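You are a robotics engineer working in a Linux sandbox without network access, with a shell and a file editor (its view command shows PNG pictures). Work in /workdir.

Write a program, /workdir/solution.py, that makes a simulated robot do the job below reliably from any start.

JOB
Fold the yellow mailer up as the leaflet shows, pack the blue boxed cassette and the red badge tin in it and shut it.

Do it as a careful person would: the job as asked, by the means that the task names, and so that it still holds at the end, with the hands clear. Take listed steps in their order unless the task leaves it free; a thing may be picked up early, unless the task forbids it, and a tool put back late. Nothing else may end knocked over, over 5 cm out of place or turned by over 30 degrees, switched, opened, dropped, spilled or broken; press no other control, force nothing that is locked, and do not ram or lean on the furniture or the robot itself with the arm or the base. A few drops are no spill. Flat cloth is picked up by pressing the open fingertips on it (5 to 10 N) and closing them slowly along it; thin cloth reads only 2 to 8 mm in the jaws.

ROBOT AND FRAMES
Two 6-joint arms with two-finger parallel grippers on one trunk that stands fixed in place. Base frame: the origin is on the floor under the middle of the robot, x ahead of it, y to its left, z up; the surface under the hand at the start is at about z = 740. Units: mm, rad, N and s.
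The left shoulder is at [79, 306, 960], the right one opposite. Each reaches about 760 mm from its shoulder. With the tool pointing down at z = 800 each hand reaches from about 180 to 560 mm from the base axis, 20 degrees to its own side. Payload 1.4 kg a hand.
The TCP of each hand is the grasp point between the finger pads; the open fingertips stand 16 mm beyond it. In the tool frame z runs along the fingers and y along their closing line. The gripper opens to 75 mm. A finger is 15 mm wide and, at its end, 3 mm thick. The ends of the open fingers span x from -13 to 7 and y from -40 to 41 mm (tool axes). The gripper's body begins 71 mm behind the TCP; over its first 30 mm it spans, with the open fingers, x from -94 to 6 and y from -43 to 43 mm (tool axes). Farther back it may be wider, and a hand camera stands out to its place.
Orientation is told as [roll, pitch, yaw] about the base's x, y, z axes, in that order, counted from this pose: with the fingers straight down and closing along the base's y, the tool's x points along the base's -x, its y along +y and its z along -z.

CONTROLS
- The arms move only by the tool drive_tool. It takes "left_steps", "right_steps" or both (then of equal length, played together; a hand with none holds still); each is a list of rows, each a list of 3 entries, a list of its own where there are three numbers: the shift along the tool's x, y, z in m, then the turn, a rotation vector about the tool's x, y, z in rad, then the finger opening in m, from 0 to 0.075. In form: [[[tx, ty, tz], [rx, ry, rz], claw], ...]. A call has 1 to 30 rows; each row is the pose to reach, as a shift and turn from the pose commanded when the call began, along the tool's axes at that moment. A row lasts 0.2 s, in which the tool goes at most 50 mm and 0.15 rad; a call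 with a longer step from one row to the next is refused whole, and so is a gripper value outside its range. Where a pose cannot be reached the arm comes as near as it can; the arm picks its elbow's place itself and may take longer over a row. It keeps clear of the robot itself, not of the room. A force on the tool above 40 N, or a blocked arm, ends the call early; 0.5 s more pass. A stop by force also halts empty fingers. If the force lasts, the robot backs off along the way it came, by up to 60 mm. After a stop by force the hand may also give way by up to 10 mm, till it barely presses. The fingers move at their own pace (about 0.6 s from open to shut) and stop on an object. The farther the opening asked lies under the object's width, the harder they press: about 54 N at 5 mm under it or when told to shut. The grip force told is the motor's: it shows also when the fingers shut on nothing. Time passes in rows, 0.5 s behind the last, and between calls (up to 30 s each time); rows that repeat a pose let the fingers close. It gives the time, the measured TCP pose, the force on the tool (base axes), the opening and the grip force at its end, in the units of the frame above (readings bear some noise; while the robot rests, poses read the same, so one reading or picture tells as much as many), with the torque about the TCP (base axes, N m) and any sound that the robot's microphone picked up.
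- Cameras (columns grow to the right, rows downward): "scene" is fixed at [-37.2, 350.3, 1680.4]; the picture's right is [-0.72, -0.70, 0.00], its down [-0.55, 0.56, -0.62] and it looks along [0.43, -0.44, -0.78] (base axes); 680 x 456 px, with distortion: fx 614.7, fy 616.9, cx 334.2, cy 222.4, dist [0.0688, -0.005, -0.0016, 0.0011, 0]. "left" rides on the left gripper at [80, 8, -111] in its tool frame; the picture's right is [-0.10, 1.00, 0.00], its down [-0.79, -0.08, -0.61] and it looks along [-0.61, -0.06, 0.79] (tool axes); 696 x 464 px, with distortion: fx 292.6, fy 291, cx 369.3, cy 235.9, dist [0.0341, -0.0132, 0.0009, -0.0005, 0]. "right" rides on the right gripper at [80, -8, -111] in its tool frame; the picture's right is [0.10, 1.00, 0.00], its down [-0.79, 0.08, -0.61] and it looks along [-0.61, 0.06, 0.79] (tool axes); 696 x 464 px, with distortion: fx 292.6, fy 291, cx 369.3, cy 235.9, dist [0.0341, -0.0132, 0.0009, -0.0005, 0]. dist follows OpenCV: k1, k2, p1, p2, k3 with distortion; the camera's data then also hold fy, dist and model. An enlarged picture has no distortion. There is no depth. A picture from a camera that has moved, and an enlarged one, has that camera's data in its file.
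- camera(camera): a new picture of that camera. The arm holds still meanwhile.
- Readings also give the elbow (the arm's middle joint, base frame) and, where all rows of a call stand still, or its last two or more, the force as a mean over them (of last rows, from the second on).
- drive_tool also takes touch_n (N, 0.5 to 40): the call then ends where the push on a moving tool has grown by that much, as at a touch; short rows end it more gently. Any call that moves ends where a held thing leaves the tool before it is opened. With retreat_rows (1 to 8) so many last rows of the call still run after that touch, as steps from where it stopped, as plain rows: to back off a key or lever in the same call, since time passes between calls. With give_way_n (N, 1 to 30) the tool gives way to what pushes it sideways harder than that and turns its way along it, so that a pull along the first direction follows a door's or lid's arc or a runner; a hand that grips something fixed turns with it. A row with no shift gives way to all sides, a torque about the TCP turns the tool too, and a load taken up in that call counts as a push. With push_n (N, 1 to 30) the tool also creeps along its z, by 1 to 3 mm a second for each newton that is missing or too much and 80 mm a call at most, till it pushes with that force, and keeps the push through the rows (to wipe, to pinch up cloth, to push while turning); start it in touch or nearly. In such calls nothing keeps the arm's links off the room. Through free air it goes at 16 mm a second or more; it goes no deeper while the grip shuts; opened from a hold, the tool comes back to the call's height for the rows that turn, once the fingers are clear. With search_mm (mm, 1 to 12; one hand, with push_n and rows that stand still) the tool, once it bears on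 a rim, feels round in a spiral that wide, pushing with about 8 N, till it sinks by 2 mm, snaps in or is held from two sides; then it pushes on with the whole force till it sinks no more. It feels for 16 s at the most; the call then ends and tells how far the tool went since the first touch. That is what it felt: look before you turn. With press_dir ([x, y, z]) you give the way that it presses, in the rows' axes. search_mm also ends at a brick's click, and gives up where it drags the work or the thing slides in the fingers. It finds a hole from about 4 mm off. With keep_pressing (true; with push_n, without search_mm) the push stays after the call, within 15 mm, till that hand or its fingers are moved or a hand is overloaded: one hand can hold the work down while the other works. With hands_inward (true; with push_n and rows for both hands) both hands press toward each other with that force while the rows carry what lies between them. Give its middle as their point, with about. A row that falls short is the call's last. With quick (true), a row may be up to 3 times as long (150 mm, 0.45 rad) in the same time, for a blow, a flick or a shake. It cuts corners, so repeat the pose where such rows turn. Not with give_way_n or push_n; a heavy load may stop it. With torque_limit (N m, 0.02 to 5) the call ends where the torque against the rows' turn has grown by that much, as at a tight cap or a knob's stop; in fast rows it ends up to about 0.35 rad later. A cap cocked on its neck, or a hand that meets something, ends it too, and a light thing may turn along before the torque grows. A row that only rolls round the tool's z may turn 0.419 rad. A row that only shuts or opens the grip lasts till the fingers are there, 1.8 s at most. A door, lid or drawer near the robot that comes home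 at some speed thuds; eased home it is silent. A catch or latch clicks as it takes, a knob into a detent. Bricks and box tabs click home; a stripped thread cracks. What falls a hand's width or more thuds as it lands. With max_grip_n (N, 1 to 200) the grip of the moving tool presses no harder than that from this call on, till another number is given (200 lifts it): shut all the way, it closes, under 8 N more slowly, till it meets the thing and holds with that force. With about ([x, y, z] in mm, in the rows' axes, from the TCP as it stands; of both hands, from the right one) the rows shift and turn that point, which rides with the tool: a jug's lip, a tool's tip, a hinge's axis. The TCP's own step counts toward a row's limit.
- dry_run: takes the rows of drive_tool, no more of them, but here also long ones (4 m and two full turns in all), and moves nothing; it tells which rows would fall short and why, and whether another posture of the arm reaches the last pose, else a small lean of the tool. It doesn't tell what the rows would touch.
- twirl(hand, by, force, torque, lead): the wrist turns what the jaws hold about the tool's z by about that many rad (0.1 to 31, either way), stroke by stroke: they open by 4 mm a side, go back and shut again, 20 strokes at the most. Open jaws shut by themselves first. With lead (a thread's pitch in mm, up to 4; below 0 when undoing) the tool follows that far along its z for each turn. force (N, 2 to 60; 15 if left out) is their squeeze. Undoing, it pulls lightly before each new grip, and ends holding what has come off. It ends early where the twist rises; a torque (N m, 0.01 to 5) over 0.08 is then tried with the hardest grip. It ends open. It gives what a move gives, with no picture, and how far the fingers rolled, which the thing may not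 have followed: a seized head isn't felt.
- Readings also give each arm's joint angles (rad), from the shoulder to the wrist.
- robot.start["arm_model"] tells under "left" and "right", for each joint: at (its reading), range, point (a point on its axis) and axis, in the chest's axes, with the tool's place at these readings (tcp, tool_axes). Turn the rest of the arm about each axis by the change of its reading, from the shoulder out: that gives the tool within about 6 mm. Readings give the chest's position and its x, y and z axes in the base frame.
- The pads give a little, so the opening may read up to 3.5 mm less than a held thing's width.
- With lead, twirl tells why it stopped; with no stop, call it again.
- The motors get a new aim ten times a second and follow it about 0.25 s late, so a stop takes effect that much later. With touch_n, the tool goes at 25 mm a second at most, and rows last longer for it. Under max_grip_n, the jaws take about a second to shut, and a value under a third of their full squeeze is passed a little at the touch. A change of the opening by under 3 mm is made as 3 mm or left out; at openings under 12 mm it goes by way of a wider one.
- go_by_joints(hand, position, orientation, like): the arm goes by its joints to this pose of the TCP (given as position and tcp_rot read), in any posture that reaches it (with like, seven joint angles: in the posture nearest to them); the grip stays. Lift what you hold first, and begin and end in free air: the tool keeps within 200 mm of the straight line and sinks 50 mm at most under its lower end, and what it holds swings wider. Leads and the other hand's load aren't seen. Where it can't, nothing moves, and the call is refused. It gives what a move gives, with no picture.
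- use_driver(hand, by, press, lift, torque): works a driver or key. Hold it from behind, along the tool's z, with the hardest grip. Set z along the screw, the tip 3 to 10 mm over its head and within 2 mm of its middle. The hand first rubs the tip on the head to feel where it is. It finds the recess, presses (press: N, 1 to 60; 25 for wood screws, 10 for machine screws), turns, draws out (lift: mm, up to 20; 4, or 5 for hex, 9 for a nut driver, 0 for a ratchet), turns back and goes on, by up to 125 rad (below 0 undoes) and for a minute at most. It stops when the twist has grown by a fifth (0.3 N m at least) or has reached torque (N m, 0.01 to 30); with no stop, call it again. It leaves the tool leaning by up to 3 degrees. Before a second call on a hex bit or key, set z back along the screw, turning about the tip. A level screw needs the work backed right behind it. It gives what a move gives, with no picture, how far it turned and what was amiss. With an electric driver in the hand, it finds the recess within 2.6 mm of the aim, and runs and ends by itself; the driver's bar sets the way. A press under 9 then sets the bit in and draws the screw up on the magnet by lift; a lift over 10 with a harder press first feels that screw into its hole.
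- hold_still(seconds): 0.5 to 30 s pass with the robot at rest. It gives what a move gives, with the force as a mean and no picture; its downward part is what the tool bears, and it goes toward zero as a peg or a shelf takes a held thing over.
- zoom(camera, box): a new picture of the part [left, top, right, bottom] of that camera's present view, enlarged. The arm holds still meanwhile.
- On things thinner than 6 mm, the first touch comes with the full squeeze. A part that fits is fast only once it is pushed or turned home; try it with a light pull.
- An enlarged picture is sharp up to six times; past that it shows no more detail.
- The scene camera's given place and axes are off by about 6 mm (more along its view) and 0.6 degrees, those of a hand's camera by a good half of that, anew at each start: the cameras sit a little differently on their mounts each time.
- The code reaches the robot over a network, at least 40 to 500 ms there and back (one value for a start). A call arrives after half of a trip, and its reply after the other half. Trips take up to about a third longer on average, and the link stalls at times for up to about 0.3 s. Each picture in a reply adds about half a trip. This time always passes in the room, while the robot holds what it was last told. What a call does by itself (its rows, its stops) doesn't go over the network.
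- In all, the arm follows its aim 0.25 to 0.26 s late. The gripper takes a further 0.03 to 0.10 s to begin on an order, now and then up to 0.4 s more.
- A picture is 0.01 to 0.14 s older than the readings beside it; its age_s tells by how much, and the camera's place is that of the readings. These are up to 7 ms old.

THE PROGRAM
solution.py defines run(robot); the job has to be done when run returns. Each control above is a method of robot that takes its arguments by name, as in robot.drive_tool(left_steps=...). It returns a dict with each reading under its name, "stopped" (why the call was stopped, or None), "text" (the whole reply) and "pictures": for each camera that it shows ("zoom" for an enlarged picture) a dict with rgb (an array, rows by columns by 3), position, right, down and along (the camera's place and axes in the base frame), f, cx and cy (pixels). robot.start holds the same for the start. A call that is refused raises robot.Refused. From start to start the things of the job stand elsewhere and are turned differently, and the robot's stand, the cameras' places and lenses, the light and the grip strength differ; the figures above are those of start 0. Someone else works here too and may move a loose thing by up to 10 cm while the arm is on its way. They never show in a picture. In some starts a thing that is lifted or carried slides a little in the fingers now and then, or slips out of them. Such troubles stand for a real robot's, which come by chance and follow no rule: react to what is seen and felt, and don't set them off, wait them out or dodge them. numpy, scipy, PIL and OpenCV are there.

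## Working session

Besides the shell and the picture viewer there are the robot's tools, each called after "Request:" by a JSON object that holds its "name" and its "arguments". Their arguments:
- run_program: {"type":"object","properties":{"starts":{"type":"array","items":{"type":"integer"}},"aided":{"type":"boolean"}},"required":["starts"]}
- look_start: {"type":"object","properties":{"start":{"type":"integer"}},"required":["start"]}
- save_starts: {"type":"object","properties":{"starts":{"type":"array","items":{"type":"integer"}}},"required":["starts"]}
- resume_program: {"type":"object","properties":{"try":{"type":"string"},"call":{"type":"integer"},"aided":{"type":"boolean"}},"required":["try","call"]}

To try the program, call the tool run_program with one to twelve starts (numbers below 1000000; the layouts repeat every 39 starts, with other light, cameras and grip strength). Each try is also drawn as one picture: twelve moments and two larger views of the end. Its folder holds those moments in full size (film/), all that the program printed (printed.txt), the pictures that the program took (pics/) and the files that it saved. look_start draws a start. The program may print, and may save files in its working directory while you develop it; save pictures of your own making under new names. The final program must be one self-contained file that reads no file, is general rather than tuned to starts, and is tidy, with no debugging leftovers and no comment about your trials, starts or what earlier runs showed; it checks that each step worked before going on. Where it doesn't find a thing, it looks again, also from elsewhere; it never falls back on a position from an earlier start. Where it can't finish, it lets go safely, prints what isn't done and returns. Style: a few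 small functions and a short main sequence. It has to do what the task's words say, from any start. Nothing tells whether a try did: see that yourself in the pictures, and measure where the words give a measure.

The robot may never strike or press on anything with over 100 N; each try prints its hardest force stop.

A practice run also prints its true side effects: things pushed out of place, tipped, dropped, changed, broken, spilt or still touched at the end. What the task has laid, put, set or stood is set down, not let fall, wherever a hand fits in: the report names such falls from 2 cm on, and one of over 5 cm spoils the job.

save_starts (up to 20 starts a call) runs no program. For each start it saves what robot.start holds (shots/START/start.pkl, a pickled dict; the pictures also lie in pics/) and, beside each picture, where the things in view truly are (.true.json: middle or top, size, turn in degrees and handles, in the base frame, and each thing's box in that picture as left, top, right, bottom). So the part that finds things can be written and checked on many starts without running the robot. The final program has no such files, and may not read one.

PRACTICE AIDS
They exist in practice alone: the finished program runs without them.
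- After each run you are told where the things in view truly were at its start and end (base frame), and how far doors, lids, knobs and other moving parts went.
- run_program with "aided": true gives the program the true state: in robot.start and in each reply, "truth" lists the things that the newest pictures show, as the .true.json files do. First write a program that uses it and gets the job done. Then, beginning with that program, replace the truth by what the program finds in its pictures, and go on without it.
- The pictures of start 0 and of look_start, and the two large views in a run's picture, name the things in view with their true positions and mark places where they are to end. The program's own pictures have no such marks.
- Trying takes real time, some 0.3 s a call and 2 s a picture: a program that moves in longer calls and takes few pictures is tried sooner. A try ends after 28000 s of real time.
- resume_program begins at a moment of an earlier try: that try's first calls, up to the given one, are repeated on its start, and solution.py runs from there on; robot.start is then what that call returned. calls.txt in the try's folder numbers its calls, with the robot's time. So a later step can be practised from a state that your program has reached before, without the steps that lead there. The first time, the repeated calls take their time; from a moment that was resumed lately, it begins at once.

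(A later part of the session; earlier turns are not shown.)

```bash
cd /workdir; cat dev/a_geom.py; cat dev/f_main.py
```

```text
import cv2
import numpy as np
from scipy.ndimage import map_coordinates
from scipy.optimize import minimize
from scipy.spatial.transform import Rotation

X, Y, Z = np.eye(3)
TABLE = 740.0
HALF_CARD = 1.4


class Failed(Exception):
    """A step could not be done."""


# ---------------------------------------------------------------- frames (4 x 4; mm, degrees)

def unit(v):
    return np.asarray(v, float) / np.linalg.norm(v)


def frame(rot=None, pos=(0, 0, 0)):
    t = np.eye(4)
    t[:3, :3] = np.eye(3) if rot is None else rot
    t[:3, 3] = pos
    return t


def shift(x=0, y=0, z=0):
    return frame(pos=(x, y, z))


def turn(axis, angle, about=(0, 0, 0)):
    rot = cv2.Rodrigues(np.asarray(axis, float) * np.radians(angle))[0]
    return frame(rot, about - rot @ about)


def twist(v):
    """The small move given by a shift (mm) and a rotation vector (degrees)."""
    return frame(cv2.Rodrigues(np.radians(v[3:]))[0], v[:3])


def inv(t):
    return frame(t[:3, :3].T, -t[:3, :3].T @ t[:3, 3])


def carry(t, points):
    return np.asarray(points, float) @ t[:3, :3].T + t[:3, 3]


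def rotvec(t):
    return Rotation.from_matrix(t[:3, :3]).as_rotvec(degrees=True)


def apart(a, b):
    """Distance and angle between two frames."""
    return np.linalg.norm(a[:3, 3] - b[:3, 3]), np.linalg.norm(rotvec(inv(a) @ b))


def block(xs, ys, zs):
    return np.array([(x, y, z) for x in xs for y in ys for z in zs], float)


def polar(radius, angle):
    return radius * np.array([np.cos(np.radians(angle)), np.sin(np.radians(angle))])


def between(a, b, part):
    d = inv(a) @ b
    return a @ twist(np.r_[d[:3, 3], rotvec(d)] * part)


# ---------------------------------------------------------------- the mailer's die cut

def mirrored(half):
    return half + [(-x, y) for x, y in half[::-1] if x]


def die_cut():
    """Panel name -> parent, point on its crease, the crease's axis, outline in the flat blank.

    The blank's x runs along the box to its right, y toward the lid. Outlines run anticlockwise.
    """
    notch = [(11, -115.5), (10, -111), (7.7, -107.6), (4.4, -105.3), (0, -104.4)][::-1]
    panels = {
        'base': (None, (0, 0), X, mirrored([(83.2, -54), (83.2, 54)])),
        'front': ('base', (0, -54), -X, mirrored(notch + [(80, -115.5), (80, -54)])),
        'back': ('base', (0, 54), X, mirrored([(80, 54), (80, 114.8)])),
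        'lid': ('back', (0, 114.8), X, mirrored([(72, 114.8), (72, 219.5)])),
        'tuck': ('lid', (0, 219.5), X, mirrored([(68, 219.5), (68, 250), (66.5, 260.2), (62, 268),
                                                 (56.4, 272), (50, 274.5), (42, 275.2)]))}
    ear = [(80, 58), (126.3, 58), (130, 62), (130, 97.8), (105, 112), (80, 113.3)]
    wing = [(72, 117.5), (81, 119), (88.6, 122), (98, 128.2), (109.2, 139.6), (121.5, 156.8),
            (124.6, 162.3), (124.5, 195), (72, 213.4)]
    sides = {'front ear': ('front', 80, [(x, -y) for x, y in ear[::-1]]),
             'back ear': ('back', 80, ear),
             'wing': ('lid', 72, wing),
             'outer': ('base', 83.2, [(83.2, -55.6), (144.4, -55.6), (144.4, 55.6), (83.2, 55.6)]),
             'top': ('outer', 144.4, [(144.4, -52), (151, -52), (151, 52), (144.4, 52)]),
             'inner': ('top', 151, [(151, -51.8), (210.5, -48.6), (210.5, 48.6), (151, 51.8)])}
    for s in (1, -1):
        for name, (parent, x, outline) in sides.items():
            panels[name, s] = ((parent, s) if parent in sides else parent, (s * x, 0), -s * Y,
                               [(s * u, v) for u, v in outline[::s]])
    return {name: (parent, np.array([*point, 0.0]), axis, np.array(outline, float))
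            for name, (parent, point, axis, outline) in panels.items()}


PANELS = die_cut()
NAMES = list(PANELS)


def branch(name):
    """The numbers of a panel and of all that hang on it."""
    return [NAMES.index(name)] + [k for child in NAMES if PANELS[child][0] == name for k in branch(child)]


BRANCHES = {name: branch(name) for name in NAMES}
OUTLINES = {name: np.pad(panel[3], ((0, 0), (0, 1))) for name, panel in PANELS.items()}
SLOTS = [np.array([(x - 2.7, y - 11.6), (x - 2.7, y + 11.6), (x + 2.7, y + 11.6), (x + 2.7, y - 11.6)])
         for x in (-77, 77) for y in (-28.5, 28.5)]


def panel_map():
    """Which panel lies where in the flat blank: 2 cells a millimetre, -1 for none."""
    cells = np.full((1200, 1200), -1, np.int16)
    for k, (*_, outline) in enumerate(PANELS.values()):
        cv2.fillPoly(cells, [np.round(outline * 2 + 600).astype(np.int32)], k)
    return cells


PANEL_MAP = panel_map()


def panel_at(points):
    cell = np.clip(np.nan_to_num(points[..., :2]) * 2 + 600.5, 0, 1199).astype(int)
    return PANEL_MAP[cell[..., 1], cell[..., 0]]


CARD_POINTS = np.array([(x, y, 0.0) for x in range(-203, 210, 14) for y in range(-108, 275, 14)])
CARD_POINTS = CARD_POINTS[panel_at(CARD_POINTS) >= 0]
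CARD_OWNER = panel_at(CARD_POINTS)


def edge_samples():
    """Points along the panels' edges, their outward normals, their panels, and the panels beyond."""
    found = []
    outlines = [(k, p[3]) for k, p in enumerate(PANELS.values())] + [(0, slot) for slot in SLOTS]
    for k, outline in outlines:
        for a, b in zip(outline, np.roll(outline, -1, 0)):
            count = int(np.linalg.norm(b - a) / 5 + 0.3)
            normal = unit([b[1] - a[1], a[0] - b[0], 0])
            found += [(np.r_[a + (b - a) * (i + 0.5) / count, 0], normal, k) for i in range(count)]
    points, normals, owner = map(np.array, zip(*found))
    beyond = panel_at(points + normals)
    return points, normals, owner, np.where(beyond == owner, -1, beyond)


EDGE_POINTS, EDGE_NORMALS, EDGE_OWNER, EDGE_BEYOND = edge_samples()


def folded(base, angles):
    """Each panel's frame, which takes points of the flat blank to where they are now."""
    frames = {'base': base}
    for name, angle in zip(NAMES[1:], angles):
        parent, point, axis, _ = PANELS[name]
        frames[name] = frames[parent] @ turn(axis, angle, point)
    return frames


# ---------------------------------------------------------------- arms

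TOOL_DOWN = np.diag([-1.0, 1.0, -1.0])
JOINTS = [0, 1, 3, 4, 5, 6]
TIP = 15.5


def read_pose(reply, hand):
    rot = Rotation.from_euler('xyz', reply[hand + '_tcp_rot']).as_matrix() @ TOOL_DOWN
    return frame(rot, reply[hand + '_position'])


def hand_hulls(gap):
    """Convex pieces of a hand in its tool frame: two fingers, the body, the wrist, the camera."""
    finger = np.array([(7, 0, 16), (7, 3, 16), (-4, 0, 16), (-4, 3, 16), (7, 0, -71), (7, 25, -71),
                       (7, 25, -58), (-78, 0, -58), (-78, 25, -58), (-95, 0, -71), (-95, 25, -71)], float)
    return [(finger + (0, gap / 2, 0)) * (1, s, 1) for s in (1, -1)] + [
        block((-95, 7), (-45, 45), (-101, -61)), block((-76, -12), (-32, 32), (-260, -101)),
        block((62, 102), (-24, 24), (-135, -95)), block((-12, 70), (-12, 12), (-135, -112))]


class Chain:
    """One arm's kinematics; angles in degrees."""

    def __init__(self, model, chest):
        self.zero = np.degrees(model['at'])[JOINTS]
        self.limits = np.degrees(model['range'])[JOINTS].T
        self.points = np.array(model['point'])[JOINTS] + chest
        self.axes = np.array([unit(model['axis'][j]) for j in JOINTS])
        rot = Rotation.from_matrix(np.transpose(model['tool_axes'])).as_matrix()
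        self.tool = frame(rot, np.add(model['tcp'], chest))

    def links(self, q):
        frames = [np.eye(4)]
        for axis, angle, point in zip(self.axes, q - self.zero, self.points):
            frames.append(frames[-1] @ turn(axis, angle, point))
        return frames[1:]

    def pose(self, q):
        return self.links(q)[-1] @ self.tool

    def solve(self, goal, q):
        """Joint angles that reach a pose, sought from q on, and by how much they miss it."""
        for _ in range(40):
            links = self.links(q)
            now = links[-1] @ self.tool
            error = np.r_[(goal[:3, 3] - now[:3, 3]) / 4, rotvec(goal @ inv(now))]
            if abs(error).max() < 0.005:
                break
            axes = np.array([t[:3, :3] @ a for t, a in zip(links, self.axes)])
            arms = now[:3, 3] - np.array([carry(t, p) for t, p in zip(links, self.points)])
            jac = np.hstack([np.radians(np.cross(axes, arms)) / 4, axes]).T
            step = np.linalg.solve(jac.T @ jac + 1e-3 * np.eye(6), jac.T @ error)
            q = np.clip(q + step * min(1, 25 / abs(step).max()), *self.limits)
        return q, abs(error).max()


# ---------------------------------------------------------------- the job

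def find_mailer(rig):
    """Looks for the mailer with both hands, if need be from other places and all over the table."""
    rig.world.doubt(np.arange(3), (8, 8, 4))
    for out, height in ((180, 160), (260, 230), (130, 200)):
        stand_back(rig, *HANDS, out=out, height=height)
        views = [rig.view(hand) for hand in HANDS]
        if rig.world.locate(views):
            return
        rig.world.search(views + [rig.view('scene')], 200, 180)
        if rig.world.locate(views):
            return
    raise Failed('the mailer is not to be seen')


def look_round(rig):
    """Finds the things, and learns the arms' errors by looking at the blank from several poses."""
    world, views = rig.world, [rig.view(camera, rig.robot.start) for camera in ('scene', *HANDS)]
    world.x[0] = 400
    world.search(views, 200, 180)
    if not world.locate(views):
        find_mailer(rig)
    for name in PICKER:
        overlap, _, place = max((find_thing(world, view, name) for view in views), key=lambda match: match[0])
        rig.places[name] = place if overlap > 0.3 else None
    for lean, yaw, out, height in ((0, 10, 130, 125), (25, 70, 140, 100), (-5, 0, 125, 90)):
        rig.swing(**{h: pose_at(shift(*world.box()[:3, 3]), h, (-20, out, height), lean=lean) @ turn(Z, SIDE[h] * yaw)
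                     for h in HANDS})
        views = [rig.view(hand) for hand in HANDS]
        for view in views:
            world.fit_fingertips(view)
        if not world.locate(views):
            find_mailer(rig)
        trace('calibrated', world.x[19:31], world.x[31:43])


def make_room(rig):
    """Chooses where to work: on the table, within reach and clear of the cassette's stand."""
    stand, tin = (seek(rig, name)[1][:2, 3] for name in PICKER)
    ahead = max(375, min(rig.world.x[0], tin[0]) - 25)
    middle, last = min(-110, stand[1] - 375), min(-55, stand[1] - 405)
    for name, (x, y, yaw) in {'strips': (ahead - 45, middle, -90), 'walls': (ahead, middle + 45, 180),
                              'sides': (min(ahead, 395), last, -90), 'packing': (385, min(0, stand[1] - 235), -90),
                              'lid': (385, 0, -90)}.items():
        rig.places[name] = shift(x, y, TABLE + HALF_CARD) @ turn(Z, yaw)
    park_tin(rig, min(middle - 300, last - 280))
    find_mailer(rig)


def let_go(rig):
    """Sets down what is carried, opens the fingers and draws both hands back."""
    rig.command = dict(rig.joints)
    carried, rig.carrying = rig.carrying, None
    if carried and rig.gaps[PICKER[carried]] > 10:
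        hand = PICKER[carried]
        rig.move(speed=5, touch_n=6, **{hand: shift(z=TABLE - rig.tip(hand)[2]) @ rig.aim(hand)})
    for hand in sorted(HANDS, key=lambda hand: hand == rig.holder):
        rig.move(rest=3, **{hand: (rig.aim(hand), min(rig.gaps[hand] + 22, 75) if rig.gaps[hand] > 1 else 0)})
        if rig.tip(hand)[2] < TABLE + 130:
            rig.move(speed=15, **{hand: between(raised(hand, rig.aim(hand), 100), rig.aim(hand) @ shift(z=-100), 0.5)})
        rig.rebase(hand)


STEPS = [
    ('finding the things', look_round),
    ('making room', make_room),
    ('lifting the side strips', lambda rig: lift_flaps(rig, rig.places['strips'], {('inner', 1): 0, ('inner', -1): 0})),
    ('lifting the ends', lambda rig: lift_flaps(rig, rig.places['walls'], {'front': -35, 'tuck': -10})),
    ('raising the back wall', lambda rig: raise_wall(rig, 'back', 'right')),
    ('raising the front wall', lambda rig: raise_wall(rig, 'front', 'left')),
    ('turning the mailer', lambda rig: turn_box(rig, rig.places['sides'])),
    ('turning in the left ears', lambda rig: fold_ears(rig, 'left')),
    ('turning in the right ears', lambda rig: fold_ears(rig, 'right')),
    ('rolling the right wall', roll_right),
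    ('rolling the left wall', roll_left),
    ('moving the box', lambda rig: carry_box(rig, rig.places['packing'])),
    ('packing the cassette', pack_cassette),
    ('packing the tin', pack_tin),
    ('moving the box to the middle', lambda rig: carry_box(rig, rig.places['lid'])),
    ('bending the left wing', lambda rig: fold_wing(rig, 'left')),
    ('bending the right wing', lambda rig: fold_wing(rig, 'right')),
    ('shutting the lid', shut_lid)]


def attempt(rig, step):
    """Does a step, a few times over if it fails. Gives what went wrong last, or None."""
    problem = None
    for _ in range(4):
        try:
            if problem:
                let_go(rig)
                find_mailer(rig)
            return step(rig)
        except (Failed, rig.robot.Refused) as error:
            problem = str(error)
            trace('PROBLEM', problem, where())
    return problem


def run(robot):
    rig = Rig(robot)
    for k, (name, step) in enumerate(STEPS):
        trace('STEP', name)
        problem = attempt(rig, step)
        if problem:
            attempt(rig, let_go)
            print(f'Stopped: {problem}. Not done:', ', '.join(name for name, _ in STEPS[k:]))
            return
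```

```bash
cd /workdir; cat dev/e_pack.py; cat dev/dbg.py; cat lg; cat /tmp/sh.py
```

```text
# ---------------------------------------------------------------- tin and cassette

PICKER = {'cassette': 'left', 'tin': 'right'}
FLOOR = TABLE + 2 * HALF_CARD


def aside(rig, hand):
    """A pose that leaves all the room in front of the robot to the other arm."""
    return pose_at(shift(330, 0, TABLE), hand, (0, 370, 170), lean=10, pitch=10), 75


def seek(rig, name):
    """Finds the tin or the cassette from close above it, if need be after looking from elsewhere."""
    hand = PICKER[name]
    rig.swing(**{OTHER[hand]: aside(rig, OTHER[hand])})
    lookouts = [(x, SIDE[hand] * y) for y in (300, 470, 170) for x in (340, 470)]
    last = rig.places.get(name)
    for _ in range(12):
        x, y = lookouts.pop(0) if last is None else last[:2, 3]
        rig.swing(**{hand: (raised(hand, pose_at(shift(max(x - 25, 300), y, TABLE), hand, (0, 0, 0)), 135), 75)})
        overlap, posture, last = find_thing(rig.world, rig.view(hand), name)
        trace('seek', name, round(overlap, 2), posture, None if last is None else (last[:2, 3], rotvec(last)[2:]), truly(name))
        if overlap > 0.7 and np.linalg.norm(last[:2, 3] - (x, y)) < 40:
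            rig.places[name] = last
            return posture, last
        if overlap < 0.3:
            last = None
            if not lookouts:
                break
    raise Failed(f'the {name} is not to be seen')


def take(rig, name, grip, width):
    """Shuts the fingers from above on the tin or the cassette; grip gives the pose for the place where it is."""
    hand = PICKER[name]
    for _ in range(3):
        posture, place = seek(rig, name)
        come_down(rig, hand, shift(z=22) @ grip(place), 75, 55)
        overlap, _, there = find_thing(rig.world, rig.view(hand), name)
        trace('closer', name, round(overlap, 2), None if there is None else (there[:2, 3], rotvec(there)[2:]), truly(name))
        if overlap > 0.3 and apart(there, place)[0] < 18:
            break
        let_up(rig, hand, height=55)
    rig.move(speed=12, rest=1, **{hand: shift(z=-30) @ rig.aim(hand)})
    rig.settle(hand, grip(place))
    rig.move(rest=8, max_grip_n=25, **{hand: (rig.aim(hand), 0)})
    watch(rig, 'grasped', hand)
    if abs(rig.gaps[hand] - width) > 4:
        raise Failed(f'the fingers missed the {name}')
    rig.carrying = name
    return grip(place)


def is_packed(rig, name, height):
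    """Looks from above whether the tin or the cassette lies flat in the box."""
    hand = PICKER[name]
    rig.swing(**{hand: (pose_at(rig.spot(), hand, (-22, 10, 125), lean=-12, yaw=90), 75)})
    overlap, posture, place = find_thing(rig.world, rig.view(hand), name, height)
    trace('packed?', name, round(overlap, 2), posture, None if place is None else (place[:2, 3], rotvec(place)[2:]), truly(name))
    rig.move(**{hand: shift(y=110 * SIDE[hand]) @ rig.aim(hand)})
    stand_back(rig, hand)
    survey(rig, hand)
    return overlap > 0.45 and posture == 'flat' and all(abs(carry(inv(rig.world.box()), place[:3, 3]))[:2] < (60, 40))


def tin_grip(place, yaw=50):
    return pose_at(place, 'right', (0, 0, 5), yaw=yaw)


def park_tin(rig, beyond):
    """Moves the tin to the right where it takes up room that the folding needs."""
    if seek(rig, 'tin')[1][1, 3] < beyond + 15:
        return
    take(rig, 'tin', tin_grip, 49)
    start, move = rig.aim('right'), shift(y=beyond - rig.places['tin'][1, 3])
    rig.move(speed=15, rest=1, right=[shift(z=10) @ start, shift(z=10) @ move @ start, move @ start])
    rig.carrying, rig.places['tin'] = None, move @ rig.places['tin']
    rig.move(rest=3, right=(move @ start, 75))
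    rig.move(right=shift(z=80) @ move @ start)
    if seek(rig, 'tin')[1][1, 3] > beyond + 20:
        raise Failed('the tin slipped from the fingers')


def carry_box(rig, goal):
    """Takes the box by its right wall to a new place."""
    if is_at(rig, goal, (14, 6)):
        return
    hold_wall(rig, 'right')
    rig.swing(left=aside(rig, 'left'))
    rig.rebase('right')
    move, grip = goal @ inv(rig.world.box()), rig.aim('right')
    rig.move(speed=15, rest=1, right=[shift(z=5) @ grip, shift(z=5) @ move @ grip, shift(z=-2) @ move @ grip])
    rig.move(rest=3, right=(rig.aim('right'), 32))
    rig.move(right=raised('right', rig.aim('right'), 75))
    follow(rig, move, *HANDS)
    if not is_at(rig, goal, (22, 8)):
        raise Failed('the box slipped from the fingers')


def pack_cassette(rig):
    """Stands the cassette on its edge at the back wall and lets it down flat along the front finger."""
    hand = 'left'
    if rig.places['cassette'] is None and is_packed(rig, 'cassette', FLOOR):
        return
    grip, spot = take(rig, 'cassette', lambda place: pose_at(place, hand, (0, 0, 54), yaw=90), 16), rig.spot()
    rig.places['cassette'] = None

    def standing(ahead, height, tilt):
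        return spot @ shift(ahead, 0, height) @ turn(Y, -tilt) @ pose_at(np.eye(4), hand, (0, 0, 46), yaw=90)

    def letting(ahead, height, tilt, opening):
        return pose_at(spot, hand, (ahead, 0, height), lean=-tilt, yaw=90, finger=-opening / 2), opening
    rig.move(speed=15, left=[shift(z=30) @ grip, raised(hand, grip, 75), standing(5, 78, 12)])
    rig.settle(hand, standing(5, 78, 12))
    rig.move(speed=10, rest=1, left=[standing(22, 40, 20), standing(34, 14, 25), standing(42, 10, 25)])
    rig.press(hand, 4, rest=6)
    watch(rig, 'stood', hand)
    rig.rebase(hand)
    rig.carrying = None
    rig.move(speed=4, rest=1, left=[letting(13, 42, 25, 20), letting(-2, 33, 18, 40), letting(-18, 26, 10, 48),
                                    letting(-33, 24, 2, 50)])
    rig.move(left=[letting(-26, 70, 5, 50), letting(-36, 110, 12, 50)])
    if not is_packed(rig, 'cassette', FLOOR):
        raise Failed('the cassette does not lie flat in the box')


def pack_tin(rig):
    hand = 'right'
    if rig.places['tin'] is None and is_packed(rig, 'tin', FLOOR + 17):
        return
    grip, rig.places['tin'] = take(rig, 'tin', tin_grip, 49), None
    goal = tin_grip(rig.spot() @ shift(3, 0, HALF_CARD + 17), 90)
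    rig.move(speed=20, right=[shift(z=30) @ grip, raised(hand, grip, 80), shift(-5, 0, 62) @ goal])
    rig.settle(hand, shift(-5, 0, 62) @ goal)
    rig.move(speed=10, rest=1, right=shift(z=6) @ goal)
    rig.press(hand, 4, rest=6)
    watch(rig, 'stood', hand)
    rig.carrying = None
    rig.move(rest=4, right=(rig.aim(hand), 62))
    let_up(rig, hand, height=80)
    if not is_packed(rig, 'tin', FLOOR + 17):
        raise Failed('the tin is not in the box')


# ---------------------------------------------------------------- the lid

CUP = 45


def lid_spot(rig):
    """Like spot, but on the lid's crease with z along the lid."""
    return rig.world.panels()['lid'] @ shift(y=114.8) @ turn(X, -90) @ turn(Z, 90)


def wing_pose(spot, hand, out, forward, opening, turned=0):
    """The pose with the front fingertip so far out from a wing's crease and in front of the lid."""
    swung = turn(Z, SIDE[hand] * turned, (0, 72 * SIDE[hand], 0))
    return pose_at(spot @ swung, hand, (-forward, 72 + out, 52), yaw=90, pitch=65, finger=-opening / 2), opening


def twist_wing(rig, hand):
    """Gives a wing its first bend between both fingers, so that the loose lid is not pushed away."""
    spot = lid_spot(rig)
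    rig.swing(**{hand: wing_pose(spot, hand, 85, 25, 50)})
    rig.move(speed=15, rest=1, **{hand: wing_pose(spot, hand, 14, 25, 50)})
    rig.move(rest=4, **{hand: wing_pose(spot, hand, 14, 3, 6)})
    rig.move(speed=8, rest=15, **{hand: [wing_pose(spot, hand, 14, 3, 6, a) for a in np.linspace(15, 100, 7)]})
    watch(rig, 'twisted', hand)
    rig.move(speed=12, **{hand: [wing_pose(spot, hand, 18, 12, 30, 75), wing_pose(spot, hand, 25, 20, 45, 45),
                                 wing_pose(spot, hand, 85, 20, 45, 35)]})
    rig.world.expect(('wing', MAILER_SIDE[hand]), 45, 10)
    rig.world.doubt(2 + NAMES.index('lid'), 4)
    stand_back(rig, hand)
    survey(rig, hand, moved=(3, 3, 1))


def squeeze_wing(rig, hand, gap):
    """Pushes a wing round with the front finger and squeezes it against the lid, which the other finger backs."""
    spot, name = lid_spot(rig), ('wing', MAILER_SIDE[hand])

    def holding(radius, angle):
        out, forward = behind(radius, angle)
        return wing_pose(spot, hand, out, forward, max(forward, 0) + 16)
    first = rig.world.angle(name) - 25
    rig.swing(**{hand: holding(85, min(first, 25))})
    rig.move(speed=15, **{hand: holding(42, first)})
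    rig.settle(hand, holding(42, first)[0])
    rig.move(speed=8, rest=1, **{hand: [holding(np.interp(a, (30, 90), (42, 36)), a) for a in np.linspace(first, 135, 8)[1:]]})
    rig.settle(hand, holding(36, 135)[0], gain=1)
    lag = rig.aim(hand) @ inv(holding(36, 135)[0])
    rig.move(speed=5, rest=6, max_grip_n=30, **{hand: (lag @ wing_pose(spot, hand, -33, gap - 1.5, gap)[0], gap)})
    rig.wait(10)
    watch(rig, 'squeezed', hand)
    rig.move(speed=10, **{hand: [holding(36, a) for a in (135, 110, 85)] + [wing_pose(spot, hand, 90, 36, 56)]})
    rig.world.expect(name, 98, 8)
    rig.world.doubt(2 + NAMES.index('lid'), 8)
    stand_back(rig, hand)
    survey(rig, hand, moved=(4, 4, 2))


def fold_wing(rig, hand):
    name = ('wing', MAILER_SIDE[hand])
    if rig.world.angle(name) > 88:
        return
    hold_wall(rig, OTHER[hand], -34, 36)
    for _ in range(3):
        if rig.world.angle(name) < 25:
            twist_wing(rig, hand)
    set_crease(rig, name, lambda angle: squeeze_wing(rig, hand, 3 + 33 * np.sin(np.radians(angle))), 164, 88, 98)
    release_wall(rig, OTHER[hand])


def back_up(rig, hand):
    """Sets the closed fingertips behind the back wall, under the open lid."""
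    def tip(ahead, out, height, tilt=22):
        place = rig.spot() @ shift(ahead, SIDE[hand] * out, height) @ turn(Y, tilt) @ turn(X, -58 * SIDE[hand])
        return pose_at(place, hand, (0, 0, 0), yaw=35)
    rig.swing(**{hand: (tip(60, 160, 100, 0), 0)})
    rig.move(**{hand: [tip(75, 120, 35, 12), tip(75, 70, 24), tip(75, 33, 24)]})
    rig.settle(hand, tip(75, 33, 24))
    rig.move(speed=8, rest=2, **{hand: shift(x=-20) @ rig.aim(hand)})


def on_lid(lid, along, off=0):
    """A point by the lid, seen from the side: ahead of the box's middle, and up."""
    return (54, 60.8) + polar(along, 90 + lid) + polar(off, lid)


def cupping(spot, point, tilt, yaw, opening, finger=-0.5):
    """The left hand's pose with its front fingertip at a point, tilted toward the robot."""
    place = spot @ shift(point[0], -18, point[1]) @ turn(Y, -tilt) @ turn(X, -14)
    return pose_at(place, 'left', (0, 0, 0), yaw=yaw, finger=finger * opening), opening


def guiding(spot, lid, tuck, tilt, yaw, opening):
    """The pose that holds lid and tuck flap at these angles.

    At first the front finger's slope bears on the flap's rim; later its tip is on the flap and the other on the lid.
    """
    slope, crease = lid + tuck, on_lid(lid, 104.7)
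    if slope < 100:
        point = crease + polar(55.7, 90 + slope) - polar(11, 90 + max(slope, 72)) + polar(1.4, slope) + polar(6, tilt)
    else:
        along = (CUP * np.cos(np.radians(max(lid - tilt, 0))) - 2) / np.sin(np.radians(tuck))
        point = crease + polar(1.4, slope) + polar(along, 90 + slope)
    return cupping(spot, point, tilt, yaw, opening)


def tuck_in(rig):
    """Folds the tuck flap and brings lid and flap down between the left fingers, while the right ones back the box."""
    back_up(rig, 'right')
    survey(rig, 'left', moved=(5, 5, 3))
    backing = shift(*rig.tip('right') - carry(rig.aim('right'), (1.5, 0, TIP)) - X) @ rig.aim('right')
    spot, lid, tuck = rig.spot(), rig.world.angle('lid') + rig.world.angle('back') - 90, rig.world.angle('tuck')
    corners = np.array([(lid, tuck, 34, 128, 36), (lid, 92, 34, 128, 36), (-10, 102, 26, 112, 55), (8, 102, -2, 90, 72),
                        (22, 104, 0, 90, CUP), (45, 112, 12, 90, CUP), (68, 119, 18, 90, CUP)])
    corners[:, 0] = np.maximum(corners[:, 0], lid)
    path = np.concatenate([np.linspace(a, b, n + 1)[1:] for a, b, n in zip(corners, corners[1:], (5, 3, 3, 3, 4, 4))])
    first = guiding(spot, *corners[0])[0]
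    rig.swing(left=(shift(-20, 15, 35) @ first, 36))
    rig.move(left=shift(z=15) @ first)
    rig.settle('left', shift(z=15) @ first)
    rig.world.expect('lid', 15, 15)
    rig.world.expect('tuck', 62, 10)
    rig.track([guiding(spot, *row) for row in path],
              [(shift(*np.interp(row[0], (-22, -5), (0, 1)) * np.array([0, 16, 28])) @ backing, 0) for row in path])
    watch(rig, 'cupped', 'left')


def shut_lid(rig):
    if rig.world.angle('lid') > 80:
        return
    stand_back(rig, *HANDS)
    survey(rig, *HANDS, moved=(3, 3, 1))
    tuck_in(rig)
    spot = rig.spot()
    rig.move(speed=6, rest=1, left=[cupping(spot, on_lid(a, 62, 0), tilt, 90, 70, 0.5) for a, tilt in ((78, 6), (87, 0))])
    watch(rig, 'low', 'left')
    rig.press('left', 12, rest=50)
    watch(rig, 'shut', 'left')
    let_up(rig, 'left', height=60)
    backing = rig.aim('right')
    rig.move(right=[shift(20, -40, 0) @ backing, shift(10, -120, 30) @ turn(Y, -15, rig.tip('right')) @ backing])
    rig.world.expect('lid', 90, 6)
    rig.world.expect('tuck', 88, 6)
    stand_back(rig, *HANDS)
    rig.wait(5)
    survey(rig, *HANDS)
    if rig.world.angle('lid') <= 80:
        raise Failed('the lid does not stay shut')


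# ================================================================ development only
import pickle, copy, builtins, traceback, time
np.set_printoptions(suppress=True, precision=1, linewidth=220)
TRUTH, RIG, COUNT = {}, [], [0]
_LOG = open('log.txt', 'a') if __name__ != '__main__' else None
THINGS = ('yellow mailer', 'blue boxed cassette', 'red badge tin')
TNAME = {'front': 'front wall', 'back': 'back wall', 'lid': 'lid', 'tuck': 'tuck flap'}
for _s, _w in ((1, 'right'), (-1, 'left')):
    TNAME.update({('front ear', _s): _w + ' front ear', ('back ear', _s): _w + ' back ear', ('wing', _s): _w + ' lid wing',
                  ('outer', _s): _w + ' outer wall', ('top', _s): _w + ' wall top', ('inner', _s): _w + ' inner wall'})


def log(*a):
    builtins.print(*a, file=_LOG, flush=True)


def print(*a):
    builtins.print(*a); log(*a)


def short(n):
    return n if isinstance(n, str) else {'front ear': 'fe', 'back ear': 'be'}.get(n[0], n[0][:3]) + ('R' if n[1] > 0 else 'L')


def overlay(world, view, scale=1):
    im = np.clip(view.rgb, 0, 255)
    im = (255 * (im / 255) ** 0.8).astype(np.uint8)
    if scale != 1: im = cv2.resize(im, None, fx=scale, fy=scale, interpolation=cv2.INTER_CUBIC)
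    if not hasattr(view, 'pose'): view.pose = world.camera(view)
    _, _, pixels, across = world.edges(view, world.x)
    if len(pixels):
        off, hit = find_edges(view, pixels, across, np.full(len(pixels), 3.0))
        for p, o, h in zip(pixels, off, hit):
            cv2.circle(im, tuple(np.round((p + .5) * scale - .5).astype(int)), 1, (0, 0, 255) if h and abs(o) < 1.8 else (255, 0, 0), -1)
    cs, _ = cv2.findContours(view.mask, cv2.RETR_LIST, cv2.CHAIN_APPROX_SIMPLE)
    cv2.drawContours(im, [(c * scale).astype(np.int32) for c in cs], -1, (0, 160, 0), 1)
    return im[..., ::-1]


def snapshot(rig):
    return ({k: v for k, v in rig.world.__dict__.items() if k != 'chains'},
            {k: v for k, v in rig.__dict__.items() if k not in ('robot', 'world', 'reply')})


def dump(name, what):
    with open(name, 'ab') as f: pickle.dump(what, f)


def loads(path):
    out = []
    with open(path, 'rb') as f:
        while True:
            try: out.append(pickle.load(f))
            except EOFError: return out


class Spy:
    def __init__(self, robot, n=0):
        self._r = robot; self.start = robot.start; self.n = n; self.Refused = robot.Refused; self.keep(robot.start)
    def keep(self, r):
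        self.t = r.get('t') or self.__dict__.get('t', 0)
        if r.get('pictures'):
            self.fresh = {t['name'].replace('yellow mailer ', ''): t for t in r.get('truth', [])}
            TRUTH.update(self.fresh)
            for p in r['pictures'].values(): p['call'], p['truth'] = self.n, self.fresh
    def __getattr__(self, name):
        def call(**kw):
            if RIG: dump('states.pkl', (self.n, *snapshot(RIG[0])))
            self.n += 1
            try: r = getattr(self._r, name)(**kw)
            except self.Refused as e:
                log(f'   [{self.n}] {name} REFUSED', str(e)[:200]); raise
            self.keep(r)
            odd = [l for l in r['text'].split('\n') if not l.startswith(('t:', 'left_', 'right_', 'chest', 'left joints', 'right joints', 'taken', 'stop')) and 'f, cx and cy' not in l]
            odd = [l for l in odd if not any(w in l for w in ('keeps pressing', 'pushes with', 'mean force', 'averaged'))]
            st = str(r['stopped'] or '').replace('stopped in ', '').replace('; the commanded pose is now the measured one', '').replace('(the readings are from after the stop)', '').replace('the force on the tool passed its limit at', 'FORCE')
            if odd or (st and 'held thing' not in st): log(f'   [{self.n}]', st, '|', ' / '.join(odd)[:300])
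            return r
        return call


def where():
    import sys
    return ' < '.join(f'{f.name}:{f.lineno}' for f in traceback.extract_tb(sys.exc_info()[2])[::-1] if f.name not in ('<lambda>', 'call', 'attempt', 'play', '_p', 'move'))


def truly(name):
    t = TRUTH.get({'tin': THINGS[2], 'cassette': THINGS[1]}[name])
    return t and (t['centre'], t['yaw'], t['tilt'])


def trace(*a):
    rig = RIG[0]
    if a[0] == 'STEP':
        rig.step = [n for n, _ in STEPS].index(a[1])
    if a[0] in ('STEP', 'PROBLEM'):
        dump('steps.pkl', (rig.robot.n, a[0], *snapshot(rig)))
        a += (f't={rig.robot.t}',)
    if a[0] == 'PROBLEM': a = (a[0], a[1][:60], *a[2:])
    log(f'[{rig.robot.n}]', *[round(float(v), 1) if isinstance(v, float) and abs(v) > 1 else v for v in a])


_view_init = View.__init__
def _vi(self, camera, picture, joints, gaps):
    _view_init(self, camera, picture, joints, gaps); self.args = (camera, {k: v for k, v in picture.items() if k != 'rgb'}, joints, gaps)
View.__init__ = _vi


_locate = World.locate
def _loc(W, views):
    before = copy.deepcopy({k: v for k, v in W.__dict__.items() if k != 'chains'})
    t0 = time.process_time()
    ok = _locate(W, views)
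    t0 = time.process_time() - t0
    if not _LOG: return ok
    n = RIG[0].robot.n
    seen = {}
    for v in views: seen.update(v.args[1].get('truth', {}))
    dump('looks.pkl', (n, before, [v.args for v in views], W.x, ok))
    ims = [cv2.copyMakeBorder(i := overlay(W, v), 0, max(0, 464 - i.shape[0]), 0, 0, 0)[:464] for v in views]
    cv2.imwrite(f'fit{n:04d}.jpg', np.hstack(ims))
    s = f'[{n}] look {"".join(v.camera[0] for v in views)} {"" if ok else "NOT FOUND "}{W.shares} {t0:.0f}s box {W.x[:3].round()}'
    m = seen.get('yellow mailer')
    if m:
        e = W.x[:3] - (*m['centre'][:2], m['yaw']); e[2] = (e[2] + 180) % 360 - 180
        s += f' err {e.round()}' + (f' TILT {m["tilt"]}' if m['tilt'] > 2 else '')
    for k, name in enumerate(NAMES[1:]):
        t, a = seen.get(TNAME[name]), W.angle(name)
        fresh = name in before['unsure']
        if t and abs(a - t['now']) > 6: s += f' {short(name)} {a:.0f}/{t["now"]:.0f}!'
        elif t and (fresh or abs(a - before['seen'][k]) > 4): s += f' {short(name)} {a:.0f}/{t["now"]:.0f}'
        elif not t and (fresh or abs(a - before['seen'][k]) > 4): s += f' {short(name)} {a:.0f}'
    log(s)
    return ok
World.locate = _loc


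_play = Rig.play
def _p(self, tracks, **o):
    out = 'raised'
    try:
        out = _play(self, tracks, **o)
    finally:
        if _LOG:
            dump('moves.pkl', dict(n=self.robot.n, out=out, opts=o, command=dict(self.command), joints=dict(self.joints), raw={k: v for k, v in self.reply.items() if k not in ('pictures', 'truth')}, moved=list(tracks)))
    return out
Rig.play = _p


def watch(rig, tag, hand, cam=None):
    if not WATCH: return
    B = inv(rig.spot()); g = rig.gaps[hand] / 2
    rig.clicks += str(rig.robot.camera(camera=cam or hand).get('heard')).count('click')
    f = rig.robot.fresh
    log(f'[{rig.robot.n}]', tag, hand[0], 'tips', carry(B @ rig.pose(hand), [(1.5, -g, TIP), (1.5, g, TIP)]).ravel().round(), 'lead', (carry(B @ rig.aim(hand), (0, 0, TIP)) - carry(B @ rig.pose(hand), (0, 0, TIP))).round(),
        'F', np.round(rig.reply[hand + '_ft_force']), 'gap', rig.gaps[hand],
        ' '.join(f'{short(n)}={f[TNAME[n]]["now"]:.0f}' for n in NAMES[1:] if TNAME[n] in f and abs(f[TNAME[n]]['now'] - rig.world.angle(n)) > 4),
        *[(k[:3], t['centre'], t['yaw'], t['tilt']) for k, t in f.items() if k in THINGS[1:] and tag in ('grasped', 'stood')])


WATCH, RESUME, LAST, ONCE = True, [], 99, False
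_Rig, _run = Rig, run


def run(robot):
    global Rig, STEPS
    first = 0
    if RESUME:
        def d(c):
            return sum(abs(np.degrees(robot.start[h + '_joint angles'])[JOINTS] - c[1][3]['joints'][h]).sum() for h in HANDS)
        cands = [(r, s) for r, n in RESUME for s in loads(f'/workdir/runs/{r}/steps.pkl') if s[0] == n][::-1]
        name, (n, kind, w, r) = min(cands, key=d)
        start = pickle.load(open(f'/workdir/runs/{name}/start.pkl', 'rb'))
        spy = Spy(robot, n); spy.start = start
        rig = _Rig(spy); rig.world.__dict__.update(w); rig.__dict__.update(r); rig.reply = robot.start
        first = rig.step
        log('resumed', name, n, kind, round(d((name, (n, kind, w, r))), 1))
    else:
        spy = Spy(robot); start = robot.start; rig = _Rig(spy); kind = 'STEP'
    pickle.dump(start, open('start.pkl', 'wb'))
    RIG.append(rig)
    try:
        if kind == 'PROBLEM':
            let_go(rig); find_mailer(rig)
        for k, (name, step) in list(enumerate(STEPS))[first:LAST + 1]:
            trace('STEP', name)
            problem = attempt(rig, step) if not ONCE else step(rig)
            if problem:
                attempt(rig, let_go)
                print(f'Stopped: {problem}. Not done:', name)
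                return
        print('DONE', rig.robot.t)
    except Exception:
        print(traceback.format_exc()[-300:])
#!/bin/bash
# lg run:start [from-regex] [width]
r=${1%%:*}; s=${1##*:}; d=$(ls -d runs/${r}_start${s} | tail -n 1)
sed -n "/${2:-.}/,\$p" $d/log.txt | sed -E 's/\[ +/[/g; s/ +/ /g; s/([0-9])\.([] ])/\1\2/g; s/array//g' | cut -c1-${3:-200}
exec(open('/workdir/dev/off.py').read())
run,a,b=sys.argv[1],int(sys.argv[2]),int(sys.argv[3])
import io,contextlib,re
o=io.StringIO()
with contextlib.redirect_stdout(o): show(run,range(a,b+1),(sys.argv[4] if len(sys.argv)>4 and sys.argv[4] in HANDS else None),'abs' not in sys.argv)
t=re.sub(r'\[ +','[',o.getvalue()); t=re.sub(r' +',' ',t); t=re.sub(r'(\d)\.([] ])',r'\1\2',t).replace('-0 ','0 ').replace('-0]','0]')
print('\n'.join(l[:130] for l in t.split('\n')))
```

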